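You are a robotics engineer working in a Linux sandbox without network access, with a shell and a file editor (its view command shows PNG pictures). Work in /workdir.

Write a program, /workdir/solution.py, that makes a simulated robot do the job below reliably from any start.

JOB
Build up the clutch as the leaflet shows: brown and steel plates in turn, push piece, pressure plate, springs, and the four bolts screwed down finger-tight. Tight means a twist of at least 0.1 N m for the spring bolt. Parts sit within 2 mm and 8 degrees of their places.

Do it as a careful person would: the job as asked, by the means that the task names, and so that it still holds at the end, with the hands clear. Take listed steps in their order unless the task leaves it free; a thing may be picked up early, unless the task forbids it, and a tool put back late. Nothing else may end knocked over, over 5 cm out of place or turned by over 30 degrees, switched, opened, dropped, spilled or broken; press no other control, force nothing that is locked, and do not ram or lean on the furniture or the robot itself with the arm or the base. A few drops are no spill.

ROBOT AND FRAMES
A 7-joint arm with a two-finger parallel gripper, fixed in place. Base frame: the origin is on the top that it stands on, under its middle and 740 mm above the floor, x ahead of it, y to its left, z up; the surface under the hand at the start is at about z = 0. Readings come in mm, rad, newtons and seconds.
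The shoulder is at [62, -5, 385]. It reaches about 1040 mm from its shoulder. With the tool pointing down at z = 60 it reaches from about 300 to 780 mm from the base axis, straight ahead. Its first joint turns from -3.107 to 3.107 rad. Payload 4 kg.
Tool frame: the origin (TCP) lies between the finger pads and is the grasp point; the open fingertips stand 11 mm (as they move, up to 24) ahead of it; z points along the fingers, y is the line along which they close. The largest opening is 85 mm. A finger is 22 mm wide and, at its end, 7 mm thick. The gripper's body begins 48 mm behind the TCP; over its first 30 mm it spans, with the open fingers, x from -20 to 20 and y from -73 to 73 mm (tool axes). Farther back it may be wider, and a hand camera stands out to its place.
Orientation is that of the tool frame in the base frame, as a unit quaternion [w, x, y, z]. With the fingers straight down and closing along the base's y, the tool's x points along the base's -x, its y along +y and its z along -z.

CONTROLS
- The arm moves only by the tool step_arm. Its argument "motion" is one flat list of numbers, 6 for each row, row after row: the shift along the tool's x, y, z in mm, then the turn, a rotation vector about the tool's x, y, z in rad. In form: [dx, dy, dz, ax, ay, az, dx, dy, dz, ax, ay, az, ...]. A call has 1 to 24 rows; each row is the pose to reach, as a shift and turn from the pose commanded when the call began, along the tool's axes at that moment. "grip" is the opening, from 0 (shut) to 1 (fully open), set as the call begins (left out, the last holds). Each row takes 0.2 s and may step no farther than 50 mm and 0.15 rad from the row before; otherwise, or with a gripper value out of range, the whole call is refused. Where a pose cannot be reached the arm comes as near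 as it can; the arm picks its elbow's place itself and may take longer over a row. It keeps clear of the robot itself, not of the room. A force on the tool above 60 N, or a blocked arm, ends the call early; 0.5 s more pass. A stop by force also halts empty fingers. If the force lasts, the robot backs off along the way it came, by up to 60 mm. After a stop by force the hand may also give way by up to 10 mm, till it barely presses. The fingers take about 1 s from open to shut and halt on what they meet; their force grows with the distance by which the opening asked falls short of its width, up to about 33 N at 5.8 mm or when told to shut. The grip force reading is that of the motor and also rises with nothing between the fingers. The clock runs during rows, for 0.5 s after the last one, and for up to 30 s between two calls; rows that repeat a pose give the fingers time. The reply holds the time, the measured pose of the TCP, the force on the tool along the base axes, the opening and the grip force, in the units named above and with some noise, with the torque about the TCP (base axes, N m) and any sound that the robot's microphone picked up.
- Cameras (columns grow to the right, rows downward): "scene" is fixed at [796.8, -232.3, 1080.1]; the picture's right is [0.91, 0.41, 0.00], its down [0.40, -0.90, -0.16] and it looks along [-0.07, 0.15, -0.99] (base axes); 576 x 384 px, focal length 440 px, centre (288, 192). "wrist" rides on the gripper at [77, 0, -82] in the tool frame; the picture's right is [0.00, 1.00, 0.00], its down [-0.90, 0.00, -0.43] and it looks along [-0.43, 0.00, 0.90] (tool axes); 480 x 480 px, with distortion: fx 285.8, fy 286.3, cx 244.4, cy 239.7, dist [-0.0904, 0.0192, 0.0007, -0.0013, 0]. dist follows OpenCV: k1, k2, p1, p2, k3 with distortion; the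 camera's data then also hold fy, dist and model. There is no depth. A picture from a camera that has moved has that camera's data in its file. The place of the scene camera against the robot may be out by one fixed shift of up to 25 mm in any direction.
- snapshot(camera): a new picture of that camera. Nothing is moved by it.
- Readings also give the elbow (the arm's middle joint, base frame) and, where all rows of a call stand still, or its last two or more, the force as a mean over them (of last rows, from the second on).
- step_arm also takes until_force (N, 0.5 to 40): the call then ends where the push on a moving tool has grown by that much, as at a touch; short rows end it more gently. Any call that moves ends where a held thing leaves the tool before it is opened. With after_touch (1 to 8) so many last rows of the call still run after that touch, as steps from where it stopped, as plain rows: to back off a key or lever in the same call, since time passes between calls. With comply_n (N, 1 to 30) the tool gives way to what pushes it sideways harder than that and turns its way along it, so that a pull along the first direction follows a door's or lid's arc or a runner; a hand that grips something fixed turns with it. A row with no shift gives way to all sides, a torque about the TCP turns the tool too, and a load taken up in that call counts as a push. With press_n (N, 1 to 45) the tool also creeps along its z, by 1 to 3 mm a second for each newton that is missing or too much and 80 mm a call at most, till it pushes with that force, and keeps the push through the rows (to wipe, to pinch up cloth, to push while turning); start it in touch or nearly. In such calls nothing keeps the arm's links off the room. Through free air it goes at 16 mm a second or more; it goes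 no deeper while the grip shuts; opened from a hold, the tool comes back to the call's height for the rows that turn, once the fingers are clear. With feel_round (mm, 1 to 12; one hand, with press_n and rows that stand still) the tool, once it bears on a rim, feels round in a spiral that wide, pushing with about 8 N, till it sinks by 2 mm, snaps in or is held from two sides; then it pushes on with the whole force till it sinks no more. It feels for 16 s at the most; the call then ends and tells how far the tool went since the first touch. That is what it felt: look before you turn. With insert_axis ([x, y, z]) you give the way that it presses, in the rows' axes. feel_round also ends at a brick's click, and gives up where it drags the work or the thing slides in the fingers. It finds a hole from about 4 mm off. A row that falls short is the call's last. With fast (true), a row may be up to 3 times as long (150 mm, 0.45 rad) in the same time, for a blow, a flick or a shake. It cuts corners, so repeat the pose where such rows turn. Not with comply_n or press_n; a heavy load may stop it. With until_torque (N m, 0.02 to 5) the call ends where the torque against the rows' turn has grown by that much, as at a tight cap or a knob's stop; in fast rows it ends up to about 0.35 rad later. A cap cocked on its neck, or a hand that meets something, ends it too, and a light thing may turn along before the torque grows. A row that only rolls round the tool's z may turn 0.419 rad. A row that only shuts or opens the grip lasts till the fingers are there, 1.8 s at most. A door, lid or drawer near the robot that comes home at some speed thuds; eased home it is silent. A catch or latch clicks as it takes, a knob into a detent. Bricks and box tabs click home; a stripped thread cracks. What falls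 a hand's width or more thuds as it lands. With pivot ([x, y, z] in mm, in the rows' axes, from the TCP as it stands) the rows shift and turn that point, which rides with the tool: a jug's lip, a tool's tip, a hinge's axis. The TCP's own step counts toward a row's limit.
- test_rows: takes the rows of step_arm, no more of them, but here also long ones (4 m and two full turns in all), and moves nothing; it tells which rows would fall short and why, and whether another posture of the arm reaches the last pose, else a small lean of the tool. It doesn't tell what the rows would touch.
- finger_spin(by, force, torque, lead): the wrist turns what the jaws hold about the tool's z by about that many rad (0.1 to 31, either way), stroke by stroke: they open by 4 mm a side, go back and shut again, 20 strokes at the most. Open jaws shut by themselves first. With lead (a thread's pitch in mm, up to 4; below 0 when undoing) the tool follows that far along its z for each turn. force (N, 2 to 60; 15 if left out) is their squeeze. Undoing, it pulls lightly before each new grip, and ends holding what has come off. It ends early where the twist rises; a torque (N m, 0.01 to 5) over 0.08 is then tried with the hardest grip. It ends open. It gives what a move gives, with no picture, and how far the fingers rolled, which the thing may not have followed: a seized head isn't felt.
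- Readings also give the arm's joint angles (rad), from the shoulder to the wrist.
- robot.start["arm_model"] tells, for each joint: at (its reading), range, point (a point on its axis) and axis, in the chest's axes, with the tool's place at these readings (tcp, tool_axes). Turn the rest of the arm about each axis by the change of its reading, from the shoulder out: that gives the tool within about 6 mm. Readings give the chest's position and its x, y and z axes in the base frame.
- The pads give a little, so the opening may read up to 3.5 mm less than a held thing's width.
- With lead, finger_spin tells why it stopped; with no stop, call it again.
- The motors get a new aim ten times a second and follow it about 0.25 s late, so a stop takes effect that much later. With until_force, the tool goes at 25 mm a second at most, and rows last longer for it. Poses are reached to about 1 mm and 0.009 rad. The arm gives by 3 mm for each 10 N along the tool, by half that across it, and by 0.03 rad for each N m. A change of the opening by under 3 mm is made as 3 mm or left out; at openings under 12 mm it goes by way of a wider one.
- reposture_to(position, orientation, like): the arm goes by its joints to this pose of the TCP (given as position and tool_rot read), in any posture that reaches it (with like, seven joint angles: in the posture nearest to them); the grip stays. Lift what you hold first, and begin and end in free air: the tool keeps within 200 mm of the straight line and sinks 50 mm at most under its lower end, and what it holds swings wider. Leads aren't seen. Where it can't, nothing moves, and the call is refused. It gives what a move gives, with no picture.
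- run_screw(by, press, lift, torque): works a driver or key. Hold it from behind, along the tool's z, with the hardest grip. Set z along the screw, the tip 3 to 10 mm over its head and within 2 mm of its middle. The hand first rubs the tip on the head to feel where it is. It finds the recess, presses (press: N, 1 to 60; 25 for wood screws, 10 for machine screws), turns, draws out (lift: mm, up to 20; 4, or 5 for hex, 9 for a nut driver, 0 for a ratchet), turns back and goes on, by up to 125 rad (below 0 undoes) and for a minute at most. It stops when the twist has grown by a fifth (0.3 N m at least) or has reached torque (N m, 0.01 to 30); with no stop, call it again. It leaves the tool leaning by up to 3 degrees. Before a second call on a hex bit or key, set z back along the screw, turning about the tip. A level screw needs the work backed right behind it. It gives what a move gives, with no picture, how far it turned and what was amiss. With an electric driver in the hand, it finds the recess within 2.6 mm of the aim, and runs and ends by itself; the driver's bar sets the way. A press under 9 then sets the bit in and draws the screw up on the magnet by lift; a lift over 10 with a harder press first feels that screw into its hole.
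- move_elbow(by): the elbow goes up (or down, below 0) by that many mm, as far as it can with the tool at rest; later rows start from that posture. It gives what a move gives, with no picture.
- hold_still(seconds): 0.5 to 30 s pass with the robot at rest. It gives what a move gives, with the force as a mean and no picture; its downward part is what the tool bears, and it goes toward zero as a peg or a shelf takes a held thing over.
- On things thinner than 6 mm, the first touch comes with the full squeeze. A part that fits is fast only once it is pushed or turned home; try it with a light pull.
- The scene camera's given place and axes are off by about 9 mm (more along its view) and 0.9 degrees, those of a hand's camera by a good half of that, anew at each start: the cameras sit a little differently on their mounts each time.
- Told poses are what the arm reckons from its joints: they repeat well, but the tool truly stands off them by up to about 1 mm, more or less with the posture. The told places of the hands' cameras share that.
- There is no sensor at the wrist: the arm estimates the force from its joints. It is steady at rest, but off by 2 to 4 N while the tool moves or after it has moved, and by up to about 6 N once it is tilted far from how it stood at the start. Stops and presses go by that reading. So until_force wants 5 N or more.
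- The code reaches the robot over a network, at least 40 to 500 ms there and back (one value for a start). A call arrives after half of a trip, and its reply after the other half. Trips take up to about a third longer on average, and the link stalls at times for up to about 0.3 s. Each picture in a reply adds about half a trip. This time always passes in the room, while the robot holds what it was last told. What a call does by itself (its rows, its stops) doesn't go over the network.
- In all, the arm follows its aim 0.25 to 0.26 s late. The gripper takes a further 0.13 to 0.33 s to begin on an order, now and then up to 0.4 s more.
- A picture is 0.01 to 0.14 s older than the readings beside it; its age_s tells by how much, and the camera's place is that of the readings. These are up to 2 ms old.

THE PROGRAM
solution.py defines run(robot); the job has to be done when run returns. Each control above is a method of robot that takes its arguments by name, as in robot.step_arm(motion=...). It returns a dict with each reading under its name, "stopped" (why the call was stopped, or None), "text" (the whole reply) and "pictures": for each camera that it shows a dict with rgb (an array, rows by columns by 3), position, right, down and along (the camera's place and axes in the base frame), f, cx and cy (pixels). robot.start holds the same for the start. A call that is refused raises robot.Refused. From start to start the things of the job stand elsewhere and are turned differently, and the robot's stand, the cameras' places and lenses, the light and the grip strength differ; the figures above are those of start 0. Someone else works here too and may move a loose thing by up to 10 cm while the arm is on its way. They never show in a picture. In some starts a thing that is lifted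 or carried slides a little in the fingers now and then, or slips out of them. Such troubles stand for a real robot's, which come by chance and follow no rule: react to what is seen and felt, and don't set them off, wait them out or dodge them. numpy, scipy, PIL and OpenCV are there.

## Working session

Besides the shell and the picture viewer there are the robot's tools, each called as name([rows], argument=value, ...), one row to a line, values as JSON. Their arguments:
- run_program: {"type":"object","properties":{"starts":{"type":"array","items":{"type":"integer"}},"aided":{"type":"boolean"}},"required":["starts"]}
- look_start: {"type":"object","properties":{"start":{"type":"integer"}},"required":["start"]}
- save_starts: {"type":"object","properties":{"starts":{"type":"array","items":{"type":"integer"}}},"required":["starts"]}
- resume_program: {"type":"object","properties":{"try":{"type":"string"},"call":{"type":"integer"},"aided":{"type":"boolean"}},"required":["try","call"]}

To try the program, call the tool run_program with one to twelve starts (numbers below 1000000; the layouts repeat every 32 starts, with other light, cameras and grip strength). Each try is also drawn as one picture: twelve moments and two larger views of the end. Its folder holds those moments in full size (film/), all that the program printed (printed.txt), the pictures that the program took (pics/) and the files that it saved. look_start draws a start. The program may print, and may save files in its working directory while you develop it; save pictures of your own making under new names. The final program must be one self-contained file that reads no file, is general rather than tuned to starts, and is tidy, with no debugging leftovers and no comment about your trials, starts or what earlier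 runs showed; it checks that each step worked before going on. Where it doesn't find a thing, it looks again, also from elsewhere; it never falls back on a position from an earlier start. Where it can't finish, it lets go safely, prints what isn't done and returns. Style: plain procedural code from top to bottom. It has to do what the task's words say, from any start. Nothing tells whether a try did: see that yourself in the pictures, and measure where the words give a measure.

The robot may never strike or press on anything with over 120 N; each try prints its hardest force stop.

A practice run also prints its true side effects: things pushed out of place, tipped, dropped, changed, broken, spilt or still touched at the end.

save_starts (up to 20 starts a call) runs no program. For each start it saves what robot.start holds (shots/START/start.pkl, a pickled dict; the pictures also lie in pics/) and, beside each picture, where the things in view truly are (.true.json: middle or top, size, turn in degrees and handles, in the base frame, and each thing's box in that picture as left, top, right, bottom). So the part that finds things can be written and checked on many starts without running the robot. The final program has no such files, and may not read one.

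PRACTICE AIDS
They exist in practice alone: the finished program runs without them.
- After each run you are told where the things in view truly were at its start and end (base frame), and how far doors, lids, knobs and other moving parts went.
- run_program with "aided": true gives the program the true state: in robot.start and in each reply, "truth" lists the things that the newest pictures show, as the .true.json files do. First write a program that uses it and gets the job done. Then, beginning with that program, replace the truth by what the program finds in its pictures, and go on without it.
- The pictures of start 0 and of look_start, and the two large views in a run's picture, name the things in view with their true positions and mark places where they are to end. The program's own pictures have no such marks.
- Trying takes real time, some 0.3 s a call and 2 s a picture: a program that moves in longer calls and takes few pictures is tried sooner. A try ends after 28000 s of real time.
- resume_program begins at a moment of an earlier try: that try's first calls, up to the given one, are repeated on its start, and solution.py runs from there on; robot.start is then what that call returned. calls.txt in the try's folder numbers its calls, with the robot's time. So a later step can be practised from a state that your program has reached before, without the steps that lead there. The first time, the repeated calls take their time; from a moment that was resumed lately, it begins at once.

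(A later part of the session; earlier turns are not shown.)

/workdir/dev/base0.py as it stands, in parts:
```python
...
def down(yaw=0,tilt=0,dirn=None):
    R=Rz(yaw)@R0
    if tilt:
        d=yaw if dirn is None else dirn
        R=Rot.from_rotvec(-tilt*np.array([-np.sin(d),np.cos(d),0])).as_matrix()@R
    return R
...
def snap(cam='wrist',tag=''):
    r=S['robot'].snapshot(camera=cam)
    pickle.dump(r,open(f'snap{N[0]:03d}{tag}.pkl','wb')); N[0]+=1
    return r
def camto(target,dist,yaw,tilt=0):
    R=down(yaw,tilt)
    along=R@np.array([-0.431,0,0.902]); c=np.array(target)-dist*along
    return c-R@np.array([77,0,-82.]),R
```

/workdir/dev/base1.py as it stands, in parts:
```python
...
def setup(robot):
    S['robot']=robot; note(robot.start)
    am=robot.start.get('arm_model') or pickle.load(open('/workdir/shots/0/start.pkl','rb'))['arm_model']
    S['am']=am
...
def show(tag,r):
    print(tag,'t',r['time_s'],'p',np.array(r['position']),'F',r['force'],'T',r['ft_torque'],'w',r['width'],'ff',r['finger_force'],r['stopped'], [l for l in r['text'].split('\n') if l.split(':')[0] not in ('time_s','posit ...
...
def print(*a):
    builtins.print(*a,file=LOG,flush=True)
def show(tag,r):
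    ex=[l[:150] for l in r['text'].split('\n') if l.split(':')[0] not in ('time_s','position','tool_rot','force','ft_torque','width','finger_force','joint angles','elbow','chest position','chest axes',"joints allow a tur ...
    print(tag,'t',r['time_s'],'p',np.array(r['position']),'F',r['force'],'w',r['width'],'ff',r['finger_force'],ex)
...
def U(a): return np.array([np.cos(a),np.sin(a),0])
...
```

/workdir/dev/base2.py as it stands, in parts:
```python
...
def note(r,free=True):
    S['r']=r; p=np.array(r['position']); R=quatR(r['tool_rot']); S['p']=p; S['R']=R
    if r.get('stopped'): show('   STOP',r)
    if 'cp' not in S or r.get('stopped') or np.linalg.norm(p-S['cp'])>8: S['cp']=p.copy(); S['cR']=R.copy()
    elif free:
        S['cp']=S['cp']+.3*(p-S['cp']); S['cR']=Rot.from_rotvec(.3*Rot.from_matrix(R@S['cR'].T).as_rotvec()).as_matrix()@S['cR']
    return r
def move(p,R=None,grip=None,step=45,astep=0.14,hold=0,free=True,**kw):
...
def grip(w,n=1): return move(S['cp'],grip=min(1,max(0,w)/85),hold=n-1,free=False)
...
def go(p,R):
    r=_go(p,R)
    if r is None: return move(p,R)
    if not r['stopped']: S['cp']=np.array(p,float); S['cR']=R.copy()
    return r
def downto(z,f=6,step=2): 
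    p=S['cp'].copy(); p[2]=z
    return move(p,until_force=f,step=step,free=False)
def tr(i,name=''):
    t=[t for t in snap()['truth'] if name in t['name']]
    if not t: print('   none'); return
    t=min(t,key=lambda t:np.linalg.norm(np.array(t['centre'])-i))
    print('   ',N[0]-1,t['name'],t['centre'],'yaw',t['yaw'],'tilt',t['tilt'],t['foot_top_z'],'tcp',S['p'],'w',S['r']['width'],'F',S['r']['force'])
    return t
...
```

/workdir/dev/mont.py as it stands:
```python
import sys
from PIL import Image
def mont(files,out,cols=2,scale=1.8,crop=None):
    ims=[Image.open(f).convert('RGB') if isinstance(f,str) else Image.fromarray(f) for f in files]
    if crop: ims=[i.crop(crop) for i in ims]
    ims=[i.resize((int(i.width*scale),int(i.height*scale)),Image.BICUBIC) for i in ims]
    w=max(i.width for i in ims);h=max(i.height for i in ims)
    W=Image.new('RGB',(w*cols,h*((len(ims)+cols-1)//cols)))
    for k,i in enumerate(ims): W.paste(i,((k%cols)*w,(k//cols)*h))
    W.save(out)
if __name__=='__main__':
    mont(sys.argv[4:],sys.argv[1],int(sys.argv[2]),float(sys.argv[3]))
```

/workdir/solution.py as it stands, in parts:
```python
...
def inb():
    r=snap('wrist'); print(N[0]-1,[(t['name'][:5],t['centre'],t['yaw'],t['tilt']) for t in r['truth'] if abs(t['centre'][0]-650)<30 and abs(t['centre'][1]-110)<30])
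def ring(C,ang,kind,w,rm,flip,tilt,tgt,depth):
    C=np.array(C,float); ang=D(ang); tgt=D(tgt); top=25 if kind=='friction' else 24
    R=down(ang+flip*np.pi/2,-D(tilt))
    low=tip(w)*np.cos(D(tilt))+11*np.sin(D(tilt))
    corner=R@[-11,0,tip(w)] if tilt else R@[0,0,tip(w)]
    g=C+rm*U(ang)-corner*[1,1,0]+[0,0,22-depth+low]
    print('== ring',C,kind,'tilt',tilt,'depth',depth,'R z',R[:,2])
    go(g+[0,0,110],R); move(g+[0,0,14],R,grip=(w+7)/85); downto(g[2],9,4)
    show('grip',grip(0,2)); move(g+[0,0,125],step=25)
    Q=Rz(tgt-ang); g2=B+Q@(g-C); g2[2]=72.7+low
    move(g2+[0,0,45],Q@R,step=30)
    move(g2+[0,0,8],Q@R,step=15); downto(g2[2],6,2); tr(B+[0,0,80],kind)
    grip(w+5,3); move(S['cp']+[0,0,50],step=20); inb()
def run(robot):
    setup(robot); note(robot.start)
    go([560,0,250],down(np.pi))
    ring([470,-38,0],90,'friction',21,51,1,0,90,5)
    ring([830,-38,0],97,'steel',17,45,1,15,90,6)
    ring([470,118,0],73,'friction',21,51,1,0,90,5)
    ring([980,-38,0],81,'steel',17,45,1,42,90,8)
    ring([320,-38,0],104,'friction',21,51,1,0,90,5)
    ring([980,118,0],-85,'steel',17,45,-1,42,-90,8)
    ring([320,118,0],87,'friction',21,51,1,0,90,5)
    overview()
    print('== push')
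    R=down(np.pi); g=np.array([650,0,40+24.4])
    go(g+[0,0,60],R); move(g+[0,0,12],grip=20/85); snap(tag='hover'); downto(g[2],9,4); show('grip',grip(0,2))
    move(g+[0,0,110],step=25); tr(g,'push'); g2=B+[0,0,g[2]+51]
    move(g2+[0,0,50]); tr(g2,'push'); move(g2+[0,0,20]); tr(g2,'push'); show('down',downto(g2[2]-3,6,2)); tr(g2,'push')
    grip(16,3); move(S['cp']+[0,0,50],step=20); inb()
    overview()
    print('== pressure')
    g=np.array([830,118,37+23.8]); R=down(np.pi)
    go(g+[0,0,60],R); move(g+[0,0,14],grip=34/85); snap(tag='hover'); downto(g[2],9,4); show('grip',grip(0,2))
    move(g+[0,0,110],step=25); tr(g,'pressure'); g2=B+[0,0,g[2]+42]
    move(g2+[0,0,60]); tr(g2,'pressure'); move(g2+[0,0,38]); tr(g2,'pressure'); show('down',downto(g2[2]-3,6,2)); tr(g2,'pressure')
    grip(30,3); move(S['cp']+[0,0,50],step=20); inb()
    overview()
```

run_program(starts=[3], aided=true)

```text
start 3: the program ran to its end; ended at 200 s after 126 calls; force stops 0; side effects: none; picture: runs/010_start3/film.png
truly, at the start (base frame, mm): friction plate middle [470.0, -38.0, 24.0], turned 0.0 degrees; steel clutch plate middle [830.0, -38.0, 23.0], turned 7.0 degrees; friction plate middle [320.0, -38.0, 24.0], turned 14.0 degrees; steel clutch plate middle [980.0, -38.0, 23.0], turned 21.0 degrees; friction plate middle [470.0, 118.0, 24.0], turned 28.0 degrees; steel clutch plate middle [980.0, 118.0, 23.0], turned 35.0 degrees; friction plate middle [320.0, 118.0, 24.0], turned 42.0 degrees; brass push piece middle [650.0, 0.0, 31.0], turned 0.0 degrees; pressure plate middle [830.0, 118.0, 34.0], turned 0.0 degrees; clutch spring middle [575.0, -42.0, 25.0], turned 0.0 degrees; clutch spring middle [625.0, -42.0, 25.0], turned 50.0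 degrees; clutch spring middle [675.0, -42.0, 25.0], turned 100.0 degrees; clutch spring middle [725.0, -42.0, 25.0], turned 150.0 degrees; spring bolt middle [696.0, -138.0, 13.0], turned 61.0 degrees; spring bolt middle [478.0, -127.0, 13.0], turned -120.0 degrees; spring bolt middle [670.0, -95.0, 27.0], turned 0.0 degrees
truly, at the end (base frame, mm): steel clutch plate middle [649.0, 109.0, 50.0], turned 30.0 degrees; friction plate middle [650.0, 105.0, 79.0], turned 0.0 degrees; steel clutch plate middle [651.0, 110.0, 76.0], turned 30.0 degrees; friction plate middle [648.0, 116.0, 73.0], turned 44.0 degrees; steel clutch plate middle [642.0, 90.0, 90.0], turned 46.0 degrees; friction plate middle [655.0, 91.0, 94.0], turned 45.0 degrees; brass push piece middle [655.0, 118.0, 73.0], turned -14.0 degrees; pressure plate middle [830.0, 118.0, 34.0], turned 0.0 degrees; clutch spring middle [575.0, -42.0, 25.0], turned 0.0 degrees; clutch spring middle [625.0, -42.0, 25.0], turned 50.0 degrees; clutch spring middle [675.0, -42.0, 25.0], turned 100.0 degrees; clutch spring middle [725.0, -42.0, 25.0], turned 150.0 degrees; spring bolt middle [696.0, -138.0, 13.0], turned 61.0 degrees; spring bolt middle [478.0, -127.0, 13.0], turned -120.0 degrees; spring bolt middle [670.0, -95.0, 27.0], turned 0.0 degrees; spring bolt middle [553.0, -136.0, 13.0], turned -157.0 degrees
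```

```bash
cd /workdir; grep -v '^go' runs/010_start3/log.txt | cut -c1-330; cat > dev/sn.py <<'E'
import sys; sys.path.insert(0,'/workdir/dev')
from g import *
def L(run,n): return pickle.load(open(glob.glob(f'/workdir/runs/{run}/snap{n:03d}*.pkl')[0],'rb'))
def P(run,n): return list(L(run,n)['pictures'].values())[0]
if __name__=='__main__':
    mont([P(sys.argv[1],int(n))['rgb'] for n in sys.argv[4:]],'/workdir/v/a.png',int(sys.argv[2]),float(sys.argv[3]))
E
python3 dev/sn.py 010_start3 3 1.2 0 1 2 3 4 5
```

```text
== ring [470. -38.   0.] friction tilt 0 depth 5 R z [ 0.  0. -1.]
grip t 15.1 p [470.1  13.   40.9] F [0.3, -0.9, -0.8] w 21.2 ff 35.8 []
    0 friction plate [650.0, 110.0, 79.0] yaw 0.0 tilt 0 [77.0, 81.0] tcp [650.  161.2  96.6] w 21.2 F [-0.1, 0.2, -1.1]
1 [('frict', [649.0, 110.0, 48.0], 0.0, 0)]
== ring [830. -38.   0.] steel tilt 15 depth 6 R z [ 0.26  0.03 -0.97]
grip t 33.7 p [828.8   6.8  41.9] F [0.9, -2.0, 0.9] w 14.5 ff 35.5 []
   STOP t 41.1 p [655.1 155.3 106.9] F [0.4, 0.7, -2.1] w 14.5 ff 35.6 ["stopped in row 5: the force on the tool changed by as much as was asked; the commanded pose now lies on the row's line, as far along as the tool got"]
    2 steel clutch plate [662.0, 111.0, 93.0] yaw 15.0 tilt 14 [77.0, 110.0] tcp [655.1 155.3 106.9] w 14.5 F [0.4, 0.7, -2.1]
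3 [('frict', [649.0, 110.0, 48.0], 0.0, 0), ('steel', [660.0, 110.0, 89.0], 16.0, 18)]
== ring [470. 118.   0.] friction tilt 0 depth 5 R z [ 0.  0. -1.]
grip t 51.7 p [485.4 165.8  42.9] F [-1.0, -1.2, 4.5] w 21.2 ff 35.8 []
   STOP t 58.9 p [649.9 162.3  99.7] F [0.5, 0.7, 1.9] w 15.6 ff 35.5 ["stopped in row 4: the force on the tool changed by as much as was asked; the commanded pose now lies on the row's line, as far along as the tool got"]
    4 friction plate [649.0, 110.0, 48.0] yaw 0.0 tilt 0 [46.0, 49.0] tcp [649.9 162.3  99.7] w 15.6 F [0.5, 0.7, 1.9]
5 [('frict', [649.0, 110.0, 48.0], 0.0, 0), ('steel', [649.0, 109.0, 50.0], 30.0, 0), ('frict', [648.0, 115.0, 73.0], 44.0, 0)]
== ring [980. -38.   0.] steel tilt 42 depth 8 R z [ 0.66 -0.1  -0.74]
grip t 70.3 p [979.4   8.1  41.1] F [1.0, 1.0, -1.4] w 16.8 ff 36.3 []
    6 steel clutch plate [650.0, 110.0, 82.0] yaw 30.0 tilt 0 [81.0, 84.0] tcp [642.5 155.8 100.2] w 16.8 F [3.3, 1.3, 1.6]
7 [('frict', [649.0, 110.0, 48.0], 0.0, 0), ('steel', [649.0, 109.0, 50.0], 30.0, 0), ('steel', [650.0, 109.0, 76.0], 30.0, 1), ('frict', [648.0, 115.0, 73.0], 44.0, 1)]
== ring [320. -38.   0.] friction tilt 0 depth 5 R z [ 0.  0. -1.]
grip t 90.5 p [307.5  11.7  41.2] F [0.5, 0.2, -0.5] w 21.2 ff 36.2 []
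   STOP t 99.5 p [650.1 161.2 101.2] F [0.0, -1.5, 0.5] w 21.2 ff 35.4 ["stopped in row 5: the force on the tool changed by as much as was asked; the commanded pose now lies on the row's line, as far along as the tool got"]
    8 friction plate [650.0, 110.0, 84.0] yaw 0.0 tilt 0 [82.0, 86.0] tcp [650.1 161.2 101.2] w 21.2 F [0.0, -1.5, 0.5]
9 [('frict', [649.0, 110.0, 48.0], 0.0, 0), ('steel', [649.0, 109.0, 50.0], 30.0, 0), ('frict', [650.0, 110.0, 79.0], 0.0, 1), ('steel', [650.0, 109.0, 76.0], 30.0, 1), ('frict', [648.0, 115.0, 73.0], 44.0, 1)]
== ring [980. 118.   0.] steel tilt 42 depth 8 R z [ 0.67  0.06 -0.74]
grip t 110.6 p [976.2  72.3  41.7] F [2.0, 1.8, -0.7] w 16.3 ff 36.0 []
   STOP t 118.7 p [642.9  65.6 105.6] F [1.0, 1.7, -1.3] w 0.0 ff 29.1 ['stopped in row 3: the held thing left the tool; the commanded pose is now the measured one']
    10 steel clutch plate [651.0, 109.0, 78.0] yaw 30.0 tilt 8 [68.0, 87.0] tcp [643.7  65.7 101.3] w 0.0 F [1.4, 1.5, 3.0]
11 [('frict', [649.0, 110.0, 48.0], 0.0, 0), ('steel', [649.0, 109.0, 50.0], 30.0, 0), ('frict', [651.0, 104.0, 79.0], -1.0, 1), ('steel', [651.0, 109.0, 76.0], 30.0, 1), ('frict', [648.0, 116.0, 73.0], 44.0, 1), ('steel', [642.0, 85.0, 90.0], 46.0, 12)]
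== ring [320. 118.   0.] friction tilt 0 depth 5 R z [ 0.  0. -1.]
grip t 132.7 p [323.4 168.6  40.5] F [1.0, 0.1, 0.5] w 21.2 ff 36.3 []
   STOP t 140.7 p [650.6 160.7 104.9] F [0.1, 0.6, 1.1] w 21.2 ff 35.5 ["stopped in row 5: the force on the tool changed by as much as was asked; the commanded pose now lies on the row's line, as far along as the tool got"]
    12 friction plate [651.0, 104.0, 79.0] yaw -1.0 tilt 1 [76.0, 81.0] tcp [650.6 160.7 104.9] w 21.2 F [0.1, 0.6, 1.1]
13 [('frict', [649.0, 110.0, 48.0], 0.0, 0), ('steel', [649.0, 109.0, 50.0], 30.0, 0), ('frict', [651.0, 103.0, 80.0], -1.0, 6), ('steel', [651.0, 109.0, 77.0], 30.0, 6), ('frict', [648.0, 116.0, 75.0], 44.0, 6), ('steel', [641.0, 81.0, 87.0], 44.0, 16), ('frict', [652.0, 108.0, 97.0], 47.0, 6)]
== push
grip t 155.7 p [650.5  -0.3  64.1] F [-0.1, 0.0, 0.4] w 11.6 ff 35.5 []
    16 brass push piece [650.0, 0.0, 141.0] yaw 0.0 tilt 0 [123.0, 158.0] tcp [650.3   0.3 174.2] w 11.6 F [0.4, 0.5, -1.9]
    17 brass push piece [650.0, 110.0, 131.0] yaw 0.0 tilt 0 [114.0, 149.0] tcp [650.3 110.  164.8] w 11.6 F [0.3, -0.4, 0.4]
    18 brass push piece [649.0, 110.0, 101.0] yaw 0.0 tilt 1 [83.0, 119.0] tcp [650.6 110.  135.7] w 11.6 F [0.6, 0.3, 0.5]
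   STOP t 162.7 p [651.1 109.5 134.1] F [-0.2, -0.7, 0.9] w 11.6 ff 35.2 ["stopped in row 4: the force on the tool changed by as much as was asked; the commanded pose now lies on the row's line, as far along as the tool got"]
down t 162.7 p [651.1 109.5 134.1] F [-0.2, -0.7, 0.9] w 11.6 ff 35.2 ["stopped in row 4: the force on the tool changed by as much as was asked; the commanded pose now lies on the row's line, as far along as the tool got"]
    19 brass push piece [651.0, 110.0, 100.0] yaw 0.0 tilt 1 [83.0, 118.0] tcp [651.1 109.5 134.1] w 11.6 F [-0.2, -0.7, 0.9]
20 [('frict', [649.0, 110.0, 48.0], 0.0, 0), ('steel', [649.0, 109.0, 50.0], 30.0, 0), ('frict', [651.0, 103.0, 80.0], -1.0, 6), ('steel', [651.0, 109.0, 77.0], 30.0, 6), ('frict', [648.0, 115.0, 75.0], 44.0, 6), ('steel', [641.0, 81.0, 87.0], 44.0, 16), ('frict', [652.0, 108.0, 97.0], 47.0, 6), ('brass', [655.0, 118.0, 73.0], -
== pressure
no ik [830.  118.  120.8]
grip t 181.5 p [799.3 117.1  61.1] F [-0.9, 0.6, 0.1] w 0.0 ff 28.6 []
    23 pressure plate [830.0, 118.0, 34.0] yaw 0.0 tilt 0 [22.0, 46.0] tcp [802.6 116.9  83.3] w 0.0 F [0.3, 0.4, 0.2]
    24 pressure plate [830.0, 118.0, 34.0] yaw 0.0 tilt 0 [22.0, 46.0] tcp [649.2 109.  162.5] w 0.0 F [0.3, -0.4, -1.0]
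    25 pressure plate [830.0, 118.0, 34.0] yaw 0.0 tilt 0 [22.0, 46.0] tcp [651.1 109.3 140.9] w 0.0 F [-0.9, -0.4, -0.1]
   STOP t 191.6 p [651.  108.7 119.9] F [0.6, -0.2, 1.5] w 0.0 ff 28.5 ["stopped in row 15: the force on the tool changed by as much as was asked; the commanded pose now lies on the row's line, as far along as the tool got"]
down t 191.6 p [651.  108.7 119.9] F [0.6, -0.2, 1.5] w 0.0 ff 28.5 ["stopped in row 15: the force on the tool changed by as much as was asked; the commanded pose now lies on the row's line, as far along as the tool got"]
    26 pressure plate [830.0, 118.0, 34.0] yaw 0.0 tilt 0 [22.0, 46.0] tcp [651.  108.7 119.9] w 0.0 F [0.6, -0.2, 1.5]
27 [('frict', [649.0, 110.0, 48.0], 0.0, 0), ('steel', [649.0, 109.0, 50.0], 30.0, 0), ('frict', [650.0, 105.0, 79.0], 0.0, 1), ('steel', [651.0, 110.0, 76.0], 30.0, 1), ('frict', [648.0, 116.0, 73.0], 44.0, 1), ('steel', [642.0, 90.0, 90.0], 46.0, 12), ('frict', [655.0, 91.0, 94.0], 45.0, 12), ('brass', [655.0, 118.0, 73.0], -1
```

View /workdir/v/a.png

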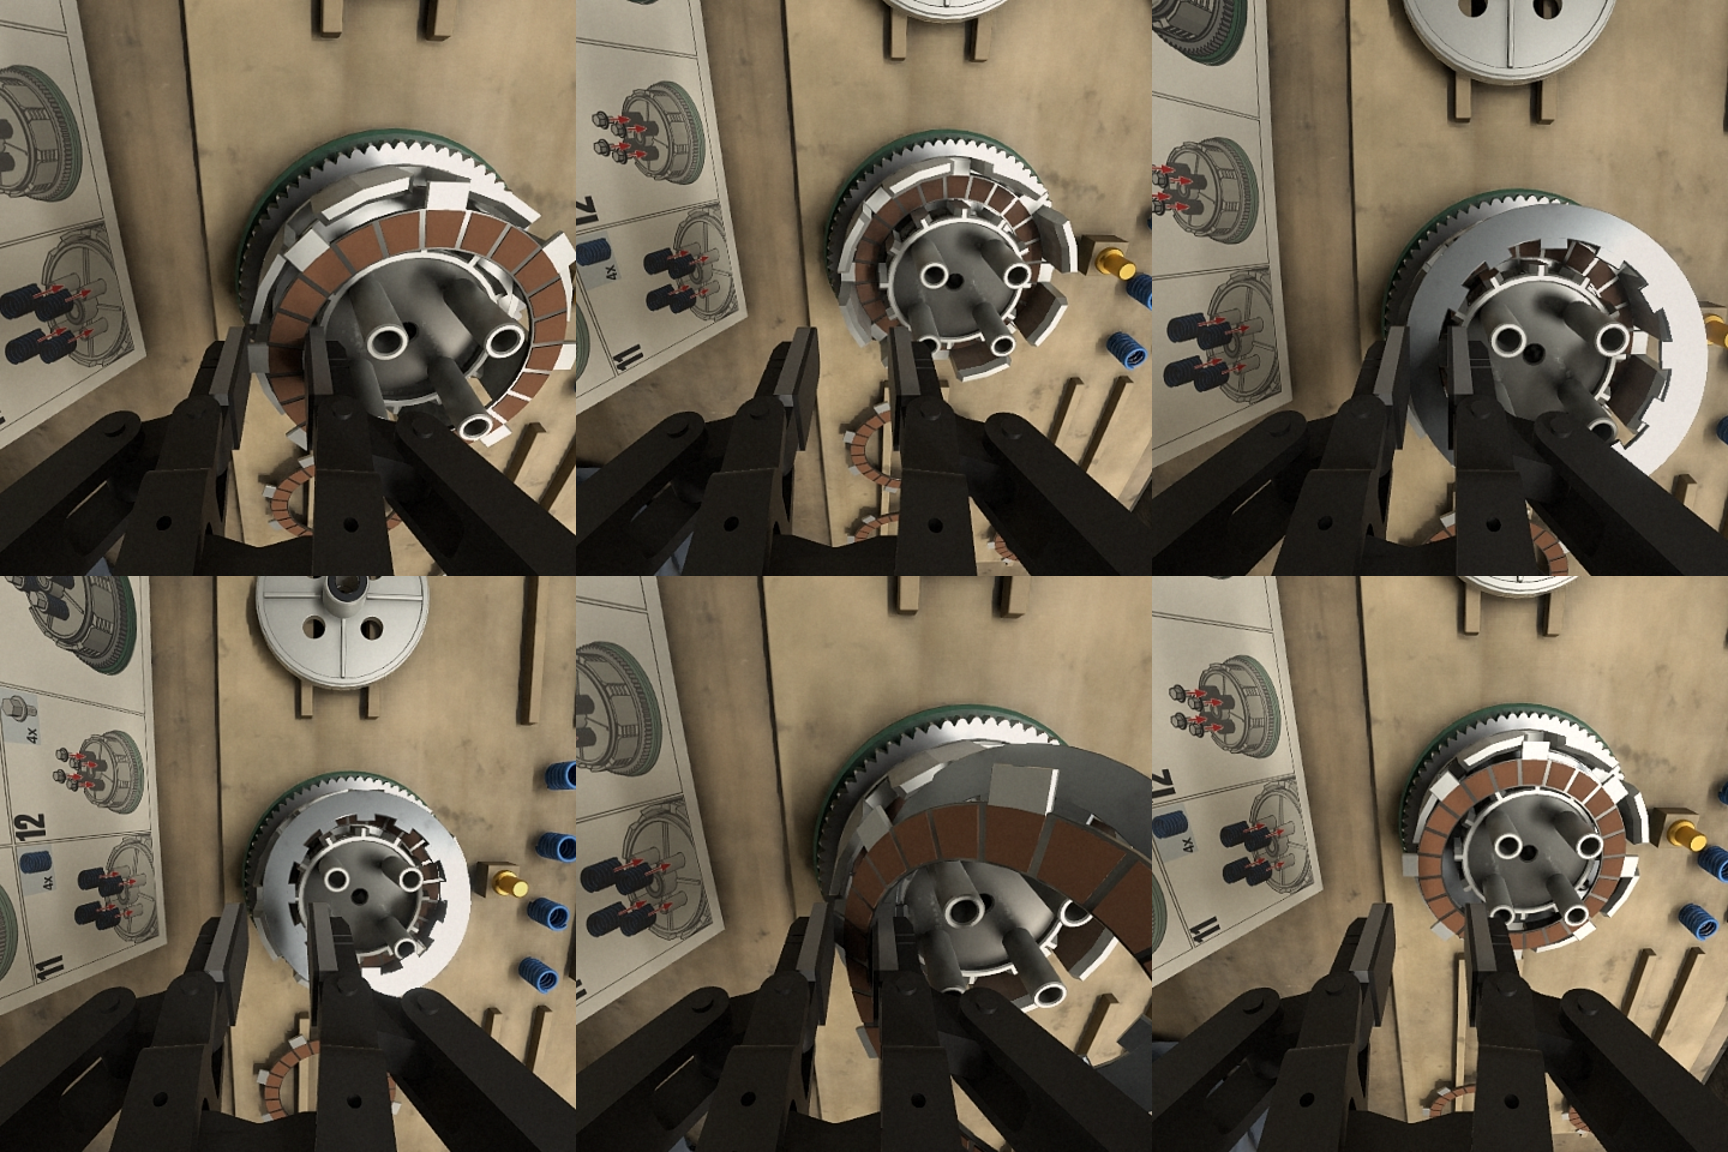

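```bash
cd /workdir; python3 - <<'E'
s=open('solution.py').read()
s=s.replace("""    corner=R@[-11,0,tip(w)] if tilt else R@[0,0,tip(w)]
""","""    t=D(max(tilt,.01)); d=depth+1; mid=.5*(-d*np.tan(t)+min(d/np.tan(t),22/np.cos(t)-d*np.tan(t)))
    corner=R@[-11,0,tip(w)]+mid*down(ang+flip*np.pi/2)[:,0]
""")
s=s.replace("17,45,1,15,90,6","17,45,1,20,90,8")
s=s.replace("""g=np.array([830,118,37+23.8]); R=down(np.pi)
    go(g+[0,0,60],R); move(g+[0,0,14],grip=34/85)""","""R=down(np.pi,-D(18)); g=np.array([830,118,40.])-R@[0,0,20]; G=g-[830,118,0]
    go(g+[0,0,60],R); move(g+[0,0,14],grip=34/85)""")
s=s.replace("g2=B+[0,0,g[2]+42]","g2=B+G+[0,0,62]")
s=s.replace("""move(g2+[0,0,60]); tr(g2,'pressure'); move(g2+[0,0,38]); tr(g2,'pressure'); show('down',downto(g2[2]-3,6,2))""","""move(g2+[0,0,40]); tr(g2,'pressure'); move(g2+[0,0,18]); tr(g2,'pressure'); show('down',downto(g2[2],6,2))""")
s=s.replace("[(t['name'][:5],t['centre'],t['yaw'],t['tilt']) for","[(t['name'][:2],[int(x) for x in t['centre']],int(t['yaw']),t['tilt']) for")
open('solution.py','w').write(s)
E
```

```text
(no output)
```

run_program(starts=[3], aided=true)

```text
start 3: the program ran to its end; ended at 199 s after 126 calls; force stops 0; side effects: none; picture: runs/011_start3/film.png
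truly, at the start (base frame, mm): friction plate middle [470.0, -38.0, 24.0], turned 0.0 degrees; steel clutch plate middle [830.0, -38.0, 23.0], turned 7.0 degrees; friction plate middle [320.0, -38.0, 24.0], turned 14.0 degrees; steel clutch plate middle [980.0, -38.0, 23.0], turned 21.0 degrees; friction plate middle [470.0, 118.0, 24.0], turned 28.0 degrees; steel clutch plate middle [980.0, 118.0, 23.0], turned 35.0 degrees; friction plate middle [320.0, 118.0, 24.0], turned 42.0 degrees; brass push piece middle [650.0, 0.0, 31.0], turned 0.0 degrees; pressure plate middle [830.0, 118.0, 34.0], turned 0.0 degrees; clutch spring middle [575.0, -42.0, 25.0], turned 0.0 degrees; clutch spring middle [625.0, -42.0, 25.0], turned 50.0 degrees; clutch spring middle [675.0, -42.0, 25.0], turned 100.0 degrees; clutch spring middle [725.0, -42.0, 25.0], turned 150.0 degrees; spring bolt middle [696.0, -138.0, 13.0], turned 61.0 degrees; spring bolt middle [478.0, -127.0, 13.0], turned -120.0 degrees; spring bolt middle [670.0, -95.0, 27.0], turned 0.0 degrees
truly, at the end (base frame, mm): steel clutch plate middle [980.0, 118.0, 23.0], turned 36.0 degrees; friction plate middle [650.0, 109.0, 62.0], turned 45.0 degrees; brass push piece middle [650.0, 110.0, 67.0], turned 0.0 degrees; pressure plate middle [651.0, 110.0, 77.0], turned 0.0 degrees; clutch spring middle [575.0, -42.0, 25.0], turned 0.0 degrees; clutch spring middle [625.0, -42.0, 25.0], turned 50.0 degrees; clutch spring middle [675.0, -42.0, 25.0], turned 100.0 degrees; clutch spring middle [725.0, -42.0, 25.0], turned 150.0 degrees; spring bolt middle [696.0, -138.0, 13.0], turned 61.0 degrees; spring bolt middle [478.0, -127.0, 13.0], turned -120.0 degrees; spring bolt middle [670.0, -95.0, 27.0],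 turned 0.0 degrees; spring bolt middle [553.0, -136.0, 13.0], turned -157.0 degrees; clutch basket middle [650.0, 110.0, 55.0], turned 0.0 degrees; clutch parts board middle [650.0, 40.0, 14.0], turned 0.0 degrees; clutch leaflet middle [805.0, 344.0, 133.0], turned 0.0 degrees
```

```bash
cd /workdir; grep -v '^go' runs/011_start3/log.txt | cut -c1-300
```

```text
== ring [470. -38.   0.] friction tilt 0 depth 5 R z [ 0.  0. -1.]
grip t 15.1 p [469.9  12.5  41.5] F [-0.3, 0.8, 0.3] w 21.2 ff 36.0 []
    0 friction plate [650.0, 110.0, 78.0] yaw 0.0 tilt 0 [76.0, 80.0] tcp [649.9 160.9  95.9] w 21.2 F [-0.1, 0.4, -0.2]
1 [('fr', [650, 110, 48], 0, 0)]
== ring [830. -38.   0.] steel tilt 20 depth 8 R z [ 0.34  0.04 -0.94]
grip t 34.5 p [818.9   5.8  41.5] F [2.1, -0.3, 0.4] w 18.0 ff 35.4 []
    2 steel clutch plate [650.0, 111.0, 80.0] yaw 0.0 tilt 0 [79.0, 82.0] tcp [643.7 155.4  98.8] w 18.0 F [0.2, 0.5, -1.0]
3 [('fr', [650, 110, 48], 0, 0), ('st', [650, 109, 50], 0, 0)]
== ring [470. 118.   0.] friction tilt 0 depth 5 R z [ 0.  0. -1.]
   STOP t 51.3 p [485.2 167.   44.1] F [-0.8, 1.4, 0.5] w 28.1 ff 0.0 ["stopped in row 4: the force on the tool changed by as much as was asked; the commanded pose now lies on the row's line, as far along as the tool got"]
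grip t 53.1 p [485.2 166.9  44.2] F [-0.4, 1.1, 0.2] w 21.2 ff 35.4 []
    4 friction plate [650.0, 110.0, 77.0] yaw 45.0 tilt 0 [75.0, 79.0] tcp [650.1 161.1  97.2] w 21.2 F [0.4, -0.2, -0.5]
5 [('fr', [650, 110, 48], 0, 0), ('st', [650, 109, 50], 0, 0), ('fr', [650, 109, 53], 45, 0)]
== ring [980. -38.   0.] steel tilt 42 depth 8 R z [ 0.66 -0.1  -0.74]
grip t 72.8 p [978.1   7.7  41.5] F [1.3, 2.3, -1.5] w 16.8 ff 36.0 []
    6 steel clutch plate [649.0, 110.0, 79.0] yaw 27.0 tilt 1 [77.0, 81.0] tcp [641.9 155.   98.3] w 16.3 F [1.2, 0.7, -2.2]
7 [('fr', [650, 110, 48], 0, 0), ('st', [650, 109, 50], 0, 0), ('st', [650, 110, 56], 31, 0), ('fr', [650, 109, 53], 45, 0)]
== ring [320. -38.   0.] friction tilt 0 depth 5 R z [ 0.  0. -1.]
grip t 93.7 p [307.9  11.6  41.2] F [0.9, -0.3, 0.7] w 21.2 ff 35.5 []
    8 friction plate [650.0, 109.0, 79.0] yaw 0.0 tilt 0 [77.0, 81.0] tcp [650.1 159.9  96.3] w 21.2 F [-0.9, -0.6, 0.5]
9 [('fr', [650, 110, 48], 0, 0), ('st', [650, 109, 50], 0, 0), ('fr', [650, 110, 59], 0, 0), ('st', [650, 110, 56], 31, 0), ('fr', [650, 109, 53], 45, 0)]
== ring [980. 118.   0.] steel tilt 42 depth 8 R z [ 0.67  0.06 -0.74]
grip t 113.6 p [974.8  72.3  48.1] F [1.4, 1.7, -1.1] w 0.0 ff 28.7 []
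    10 steel clutch plate [650.0, 110.0, 56.0] yaw 31.0 tilt 0 [55.0, 57.0] tcp [641.5  64.7  98. ] w 0.0 F [1.4, 2.0, -1.4]
11 [('fr', [650, 110, 48], 0, 0), ('st', [650, 109, 50], 0, 0), ('fr', [650, 110, 59], 0, 0), ('st', [650, 110, 56], 31, 0), ('fr', [650, 109, 53], 45, 0)]
== ring [320. 118.   0.] friction tilt 0 depth 5 R z [ 0.  0. -1.]
grip t 135.7 p [323.3 169.   40.7] F [0.4, 0.0, -1.2] w 21.2 ff 35.9 []
    12 friction plate [650.0, 110.0, 80.0] yaw 45.0 tilt 0 [78.0, 81.0] tcp [650.5 160.7  96.9] w 21.2 F [-0.5, -0.4, -0.6]
13 [('fr', [650, 110, 48], 0, 0), ('st', [650, 109, 50], 0, 0), ('fr', [650, 110, 59], 0, 0), ('st', [650, 110, 56], 31, 0), ('fr', [650, 109, 53], 45, 0), ('fr', [650, 109, 62], 45, 0)]
== push
grip t 159.0 p [649.7   0.5  64.6] F [0.9, -0.8, 0.1] w 11.6 ff 35.5 []
    16 brass push piece [650.0, 0.0, 141.0] yaw 0.0 tilt 1 [123.0, 159.0] tcp [649.6   0.5 174.4] w 11.6 F [0.5, 0.5, -0.3]
    17 brass push piece [650.0, 110.0, 132.0] yaw 0.0 tilt 1 [114.0, 149.0] tcp [649.9 109.3 164.5] w 11.6 F [-0.4, -0.6, -1.6]
    18 brass push piece [650.0, 110.0, 102.0] yaw 0.0 tilt 1 [84.0, 120.0] tcp [650.4 110.1 135.8] w 11.6 F [0.6, 0.7, 0.2]
down t 167.7 p [650.1 109.9 112.8] F [0.0, 0.3, -0.5] w 11.6 ff 35.5 []
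    19 brass push piece [650.0, 110.0, 79.0] yaw 0.0 tilt 1 [61.0, 97.0] tcp [650.1 109.9 112.8] w 11.6 F [0.0, 0.3, -0.5]
20 [('fr', [650, 110, 48], 0, 0), ('st', [650, 109, 50], 0, 0), ('fr', [650, 110, 59], 0, 0), ('st', [650, 110, 56], 31, 0), ('fr', [650, 109, 53], 45, 0), ('fr', [650, 109, 62], 45, 0), ('br', [650, 110, 67], 0, 0)]
== pressure
grip t 183.1 p [823.6 118.1  59.6] F [0.4, 1.1, 0.0] w 26.0 ff 35.8 []
    23 pressure plate [830.0, 119.0, 143.0] yaw 0.0 tilt 0 [131.0, 155.0] tcp [823.5 118.9 168.8] w 26.0 F [-0.1, -0.1, -4.3]
    24 pressure plate [651.0, 110.0, 135.0] yaw 0.0 tilt 0 [123.0, 147.0] tcp [644.4 109.1 160.3] w 26.0 F [0.0, 2.1, -1.9]
    25 pressure plate [651.0, 109.0, 113.0] yaw 0.0 tilt 0 [101.0, 125.0] tcp [644.1 109.6 139.1] w 26.0 F [0.5, 1.3, -2.4]
down t 192.4 p [644.4 109.6 120.9] F [-0.1, 0.7, -2.5] w 26.0 ff 35.6 []
    26 pressure plate [651.0, 110.0, 96.0] yaw 0.0 tilt 0 [84.0, 108.0] tcp [644.4 109.6 120.9] w 26.0 F [-0.1, 0.7, -2.5]
27 [('fr', [650, 110, 48], 0, 0), ('st', [650, 109, 50], 0, 0), ('fr', [650, 110, 59], 0, 0), ('st', [650, 110, 56], 31, 0), ('fr', [650, 109, 53], 45, 0), ('fr', [650, 109, 62], 45, 0), ('br', [650, 110, 67], 0, 0), ('pr', [651, 110, 77], 0, 0)]
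```

```bash
cd /workdir; cp solution.py dev/exp_rings.py; cat > solution.py <<'E'
exec(open('/workdir/dev/base2.py').read())
B=np.array([650,110,0.]); D=np.radians
def overview():
    p,R=camto(B+[0,0,60],170,np.pi,-0.2); move(S['cp']+[0,0,50]); go(p+[0,0,30],R); snap(tag='top')
def inb(name):
    r=snap('wrist'); print(N[0]-1,[(t['name'][:8],t['centre'],int(t['yaw']),t['tilt']) for t in r['truth'] if abs(t['centre'][0]-650)<40 and abs(t['centre'][1]-110)<40 and name in t['name']])
def spring(C,a,yaw):
    print('== spring',C); C=np.array(C,float)
    R=down(np.pi); g=C+[0,0,37-10+24]
    go(g+[0,0,90],R); move(g+[0,0,16],grip=30/85); downto(g[2],9,4); show('grip',grip(0,2))
    move(g+[0,0,120],step=25); R=down(D(yaw)); g2=B+25.46*U(D(a))+[0,0,g[2]-12+72]
    move(g2+[0,0,36],R); tr(g2,'clutch spring'); show('down',downto(g2[2]-6,6,2)); tr(g2,'clutch spring')
    grip(25,3); move(S['cp']+[0,0,50],step=20); inb('clutch spring')
def bolt(C,a,yaw):
    print('== bolt',C); C=np.array(C,float)
    R=down(D(yaw)); g=C+[0,0,-7.5+24.4]
    go(g+[0,0,90],R); move(g+[0,0,16],grip=22/85); snap(tag='hover'); downto(g[2],9,4); show('grip',grip(0,2))
    move(g+[0,0,130],step=25); R=down(np.pi); g2=B+25.46*U(D(a))+[0,0,97+25-7.5+24.4]
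    move(g2+[0,0,10],R); tr(g2,'bolt'); show('down',downto(g2[2]-20,6,1.5)); tr(g2,'bolt')
    for i in range(3):
        r=S['robot'].finger_spin(by=25,force=20,torque=.12,lead=1.0); note(r); print(r['text'].split('\n')[0][:400]); show('spin',r); tr(g2,'bolt')
        if r['stopped']: break
    move(S['cp']+[0,0,50],step=20); inb('bolt')
def run(robot):
    setup(robot); note(robot.start if 'position' in robot.start else robot.hold_still(seconds=.5))
    spring([575,-42,0],45,225)
    spring([625,-42,0],135,135)
    spring([675,-42,0],225,225)
    spring([725,-42,0],315,135)
    overview()
    bolt([670,-95,39],45,180)
    bolt([696,-138,25],135,181)
    overview()
E
```

```text
(no output)
```

resume_program(try="011_start3", call=125, aided=true)

```text
start 3: the program ran to its end; ended at 706 s after 90 calls; force stops 0; side effects: none; picture: runs/012_start3/film.png
truly, at the start (base frame, mm): friction plate middle [470.0, -38.0, 24.0], turned 0.0 degrees; steel clutch plate middle [830.0, -38.0, 23.0], turned 7.0 degrees; friction plate middle [320.0, -38.0, 24.0], turned 14.0 degrees; steel clutch plate middle [980.0, -38.0, 23.0], turned 21.0 degrees; friction plate middle [470.0, 118.0, 24.0], turned 28.0 degrees; steel clutch plate middle [980.0, 118.0, 23.0], turned 35.0 degrees; friction plate middle [320.0, 118.0, 24.0], turned 42.0 degrees; brass push piece middle [650.0, 0.0, 31.0], turned 0.0 degrees; pressure plate middle [830.0, 118.0, 34.0], turned 0.0 degrees; clutch spring middle [575.0, -42.0, 25.0], turned 0.0 degrees; clutch spring middle [625.0, -42.0, 25.0], turned 50.0 degrees; clutch spring middle [675.0, -42.0, 25.0], turned 100.0 degrees; clutch spring middle [725.0, -42.0, 25.0], turned 150.0 degrees; spring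 bolt middle [696.0, -138.0, 13.0], turned 61.0 degrees; spring bolt middle [478.0, -127.0, 13.0], turned -120.0 degrees; spring bolt middle [670.0, -95.0, 27.0], turned 0.0 degrees
truly, at the end (base frame, mm): friction plate middle [650.0, 110.0, 59.0], turned 0.0 degrees; steel clutch plate middle [980.0, 118.0, 23.0], turned 36.0 degrees; friction plate middle [650.0, 109.0, 62.0], turned 45.0 degrees; brass push piece middle [650.0, 110.0, 67.0], turned 0.0 degrees; pressure plate middle [651.0, 110.0, 77.0], turned 0.0 degrees; clutch spring middle [668.0, 128.0, 85.0], turned 45.0 degrees; clutch spring middle [632.0, 128.0, 85.0], turned 5.0 degrees; clutch spring middle [632.0, 92.0, 86.0], turned 145.0 degrees; clutch spring middle [668.0, 92.0, 86.0], turned 112.0 degrees; spring bolt middle [632.0, 128.0, 96.0], turned -87.0 degrees; spring bolt middle [478.0, -127.0, 13.0], turned -120.0 degrees; spring bolt middle [668.0, 128.0, 96.0], turned -146.0 degrees; spring bolt middle [553.0, -136.0, 13.0], turned -157.0 degrees; clutch basket middle [650.0, 110.0, 55.0], turned 0.0 degrees; clutch parts board middle [650.0, 40.0, 14.0], turned 0.0 degrees; clutch leaflet middle [805.0, 344.0, 133.0], turned 0.0 degrees
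```

```bash
cd /workdir; grep -v '^go' runs/012_start3/log.txt | cut -c1-420
```

```text
== spring [575, -42, 0]
grip t 205.4 p [575.2 -41.8  50.8] F [-0.1, 0.7, -0.4] w 19.6 ff 35.9 []
    0 clutch spring [668.0, 128.0, 121.0] yaw 45.0 tilt 0 [108.0, 133.0] tcp [668.3 127.9 146.9] w 19.6 F [0.5, -0.2, 0.4]
   STOP t 214.9 p [669.2 128.  111.4] F [0.1, -0.1, -0.6] w 19.6 ff 35.7 ["stopped in row 21: the force on the tool changed by as much as was asked; the commanded pose now lies on the row's line, as far along as the tool got"]
down t 214.9 p [669.2 128.  111.4] F [0.1, -0.1, -0.6] w 19.6 ff 35.7 ["stopped in row 21: the force on the tool changed by as much as was asked; the commanded pose now lies on the row's line, as far along as the tool got"]
    1 clutch spring [669.0, 128.0, 86.0] yaw 45.0 tilt 0 [73.0, 98.0] tcp [669.2 128.  111.4] w 19.6 F [0.1, -0.1, -0.6]
2 [('clutch s', [668.0, 128.0, 86.0], 45, 0)]
== spring [625, -42, 0]
grip t 225.6 p [625.7 -42.1  50.5] F [1.2, 0.4, -0.7] w 19.6 ff 36.1 []
    3 clutch spring [631.0, 128.0, 121.0] yaw 5.0 tilt 0 [108.0, 134.0] tcp [632.  127.7 147.1] w 19.6 F [0.1, -0.1, -0.3]
   STOP t 235.0 p [632.1 128.4 111.4] F [0.8, 1.2, 0.1] w 19.6 ff 35.8 ["stopped in row 22: the force on the tool changed by as much as was asked; the commanded pose now lies on the row's line, as far along as the tool got"]
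down t 235.0 p [632.1 128.4 111.4] F [0.8, 1.2, 0.1] w 19.6 ff 35.8 ["stopped in row 22: the force on the tool changed by as much as was asked; the commanded pose now lies on the row's line, as far along as the tool got"]
    4 clutch spring [632.0, 129.0, 86.0] yaw 5.0 tilt 0 [73.0, 98.0] tcp [632.1 128.4 111.4] w 19.6 F [0.8, 1.2, 0.1]
5 [('clutch s', [668.0, 128.0, 86.0], 45, 0), ('clutch s', [632.0, 129.0, 86.0], 6, 0)]
== spring [675, -42, 0]
grip t 247.4 p [675.6 -42.2  51.1] F [-0.1, -0.4, 0.0] w 19.2 ff 36.3 []
    6 clutch spring [632.0, 92.0, 121.0] yaw 145.0 tilt 0 [108.0, 133.0] tcp [632.5  92.  147.1] w 19.2 F [0.5, -0.9, -1.1]
   STOP t 256.6 p [632.5  91.9 112. ] F [-0.2, 0.2, 1.0] w 19.2 ff 36.1 ["stopped in row 21: the force on the tool changed by as much as was asked; the commanded pose now lies on the row's line, as far along as the tool got"]
down t 256.6 p [632.5  91.9 112. ] F [-0.2, 0.2, 1.0] w 19.2 ff 36.1 ["stopped in row 21: the force on the tool changed by as much as was asked; the commanded pose now lies on the row's line, as far along as the tool got"]
    7 clutch spring [632.0, 92.0, 86.0] yaw 145.0 tilt 0 [73.0, 98.0] tcp [632.5  91.9 112. ] w 19.2 F [-0.2, 0.2, 1.0]
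8 [('clutch s', [668.0, 128.0, 86.0], 45, 0), ('clutch s', [632.0, 129.0, 86.0], 6, 0), ('clutch s', [632.0, 92.0, 86.0], 145, 0)]
== spring [725, -42, 0]
grip t 267.8 p [725.3 -41.8  51.3] F [-0.2, -0.3, 1.3] w 18.0 ff 35.9 []
    9 clutch spring [668.0, 92.0, 121.0] yaw 111.0 tilt 1 [108.0, 133.0] tcp [669.   90.5 147.5] w 18.0 F [0.0, -0.1, 0.1]
   STOP t 277.0 p [668.9  91.5 112.3] F [0.8, -0.5, 0.4] w 18.0 ff 36.1 ["stopped in row 22: the force on the tool changed by as much as was asked; the commanded pose now lies on the row's line, as far along as the tool got"]
down t 277.0 p [668.9  91.5 112.3] F [0.8, -0.5, 0.4] w 18.0 ff 36.1 ["stopped in row 22: the force on the tool changed by as much as was asked; the commanded pose now lies on the row's line, as far along as the tool got"]
    10 clutch spring [668.0, 92.0, 86.0] yaw 112.0 tilt 1 [73.0, 98.0] tcp [668.9  91.5 112.3] w 18.0 F [0.8, -0.5, 0.4]
11 [('clutch s', [668.0, 128.0, 86.0], 45, 0), ('clutch s', [632.0, 129.0, 86.0], 6, 0), ('clutch s', [632.0, 92.0, 86.0], 145, 0), ('clutch s', [668.0, 92.0, 86.0], 112, 0)]
== bolt [670, -95, 39]
grip t 292.1 p [670.2 -94.9  56.1] F [0.1, -0.5, 0.7] w 12.8 ff 35.9 []
    14 spring bolt [668.0, 128.0, 119.0] yaw 0.0 tilt 0 [106.0, 131.0] tcp [668.7 128.1 148.6] w 12.8 F [-0.3, -0.5, -0.2]
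   STOP t 299.8 p [668.3 127.9 134.1] F [-0.6, 0.1, 1.2] w 12.8 ff 36.5 ["stopped in row 13: the force on the tool changed by as much as was asked; the commanded pose now lies on the row's line, as far along as the tool got"]
down t 299.8 p [668.3 127.9 134.1] F [-0.6, 0.1, 1.2] w 12.8 ff 36.5 ["stopped in row 13: the force on the tool changed by as much as was asked; the commanded pose now lies on the row's line, as far along as the tool got"]
    15 spring bolt [668.0, 128.0, 104.0] yaw 0.0 tilt 0 [92.0, 117.0] tcp [668.3 127.9 134.1] w 12.8 F [-0.6, 0.1, 1.2]
time_s: 362.7
spin t 362.7 p [668.3 127.8 131.7] F [-0.1, -1.3, -0.3] w 20.1 ff 0.1 ['fingers rolled: 15.533', 'strokes: 6']
    16 spring bolt [668.0, 128.0, 101.0] yaw -171.0 tilt 0 [89.0, 114.0] tcp [668.3 127.8 131.7] w 20.1 F [-0.1, -1.3, -0.3]
time_s: 435.2
spin t 435.2 p [668.9 128.1 128.8] F [-0.2, 0.3, -0.6] w 20.1 ff 0.0 ['fingers rolled: 15.708', 'strokes: 6']
    17 spring bolt [668.0, 128.0, 98.0] yaw 9.0 tilt 0 [86.0, 111.0] tcp [668.9 128.1 128.8] w 20.1 F [-0.2, 0.3, -0.6]
   STOP t 488.1 p [668.  128.1 127.1] F [-0.3, -0.2, -0.5] w 20.1 ff 0.0 ['fingers rolled: 8.762', 'strokes: 5', 'stopped: the twist at the wrist rose to the torque asked for']
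time_s: 488.1
spin t 488.1 p [668.  128.1 127.1] F [-0.3, -0.2, -0.5] w 20.1 ff 0.0 ['fingers rolled: 8.762', 'strokes: 5', 'stopped: the twist at the wrist rose to the torque asked for']
    18 spring bolt [668.0, 128.0, 96.0] yaw -146.0 tilt 0 [84.0, 109.0] tcp [668.  128.1 127.1] w 20.1 F [-0.3, -0.2, -0.5]
19 [('spring b', [668.0, 128.0, 96.0], -146, 0)]
== bolt [696, -138, 25]
grip t 501.3 p [ 696.3 -137.7   41.6] F [0.6, -0.6, 0.5] w 13.3 ff 35.6 []
    21 spring bolt [632.0, 128.0, 119.0] yaw 61.0 tilt 1 [107.0, 132.0] tcp [632.4 127.9 148.4] w 13.3 F [0.2, 0.7, 0.0]
   STOP t 509.4 p [632.4 127.8 133.5] F [-0.2, 0.4, 1.2] w 12.8 ff 35.7 ["stopped in row 14: the force on the tool changed by as much as was asked; the commanded pose now lies on the row's line, as far along as the tool got"]
down t 509.4 p [632.4 127.8 133.5] F [-0.2, 0.4, 1.2] w 12.8 ff 35.7 ["stopped in row 14: the force on the tool changed by as much as was asked; the commanded pose now lies on the row's line, as far along as the tool got"]
    22 spring bolt [632.0, 128.0, 104.0] yaw 61.0 tilt 0 [92.0, 117.0] tcp [632.4 127.8 133.5] w 12.8 F [-0.2, 0.4, 1.2]
time_s: 571.9
spin t 571.9 p [632.4 127.6 130.1] F [-0.6, -0.1, 0.2] w 20.1 ff 0.1 ['fingers rolled: 15.708', 'strokes: 6']
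    23 spring bolt [632.0, 128.0, 101.0] yaw -120.0 tilt 0 [89.0, 114.0] tcp [632.4 127.6 130.1] w 20.1 F [-0.6, -0.1, 0.2]
time_s: 644.7
spin t 644.7 p [631.9 127.9 127.8] F [-1.0, -1.4, 0.2] w 20.1 ff 0.1 ['fingers rolled: 15.708', 'strokes: 6']
    24 spring bolt [632.0, 128.0, 98.0] yaw 60.0 tilt 0 [86.0, 111.0] tcp [631.9 127.9 127.8] w 20.1 F [-1.0, -1.4, 0.2]
   STOP t 697.4 p [632.2 127.3 126.9] F [-0.1, -1.4, 0.5] w 20.1 ff 0.0 ['fingers rolled: 8.762', 'strokes: 5', 'stopped: the twist at the wrist rose to the torque asked for']
time_s: 697.4
spin t 697.4 p [632.2 127.3 126.9] F [-0.1, -1.4, 0.5] w 20.1 ff 0.0 ['fingers rolled: 8.762', 'strokes: 5', 'stopped: the twist at the wrist rose to the torque asked for']
    25 spring bolt [632.0, 128.0, 96.0] yaw -87.0 tilt 0 [84.0, 109.0] tcp [632.2 127.3 126.9] w 20.1 F [-0.1, -1.4, 0.5]
26 [('spring b', [632.0, 128.0, 96.0], -87, 0), ('spring b', [668.0, 128.0, 96.0], -146, 0)]
```

```bash
cd /workdir; ls runs | tail -3; cp solution.py dev/exp_bolts.py; python3 dev/sn.py 012_start3 3 1.2 12 13 14 15 20 27
```

```text
010_start3
011_start3
012_start3
```

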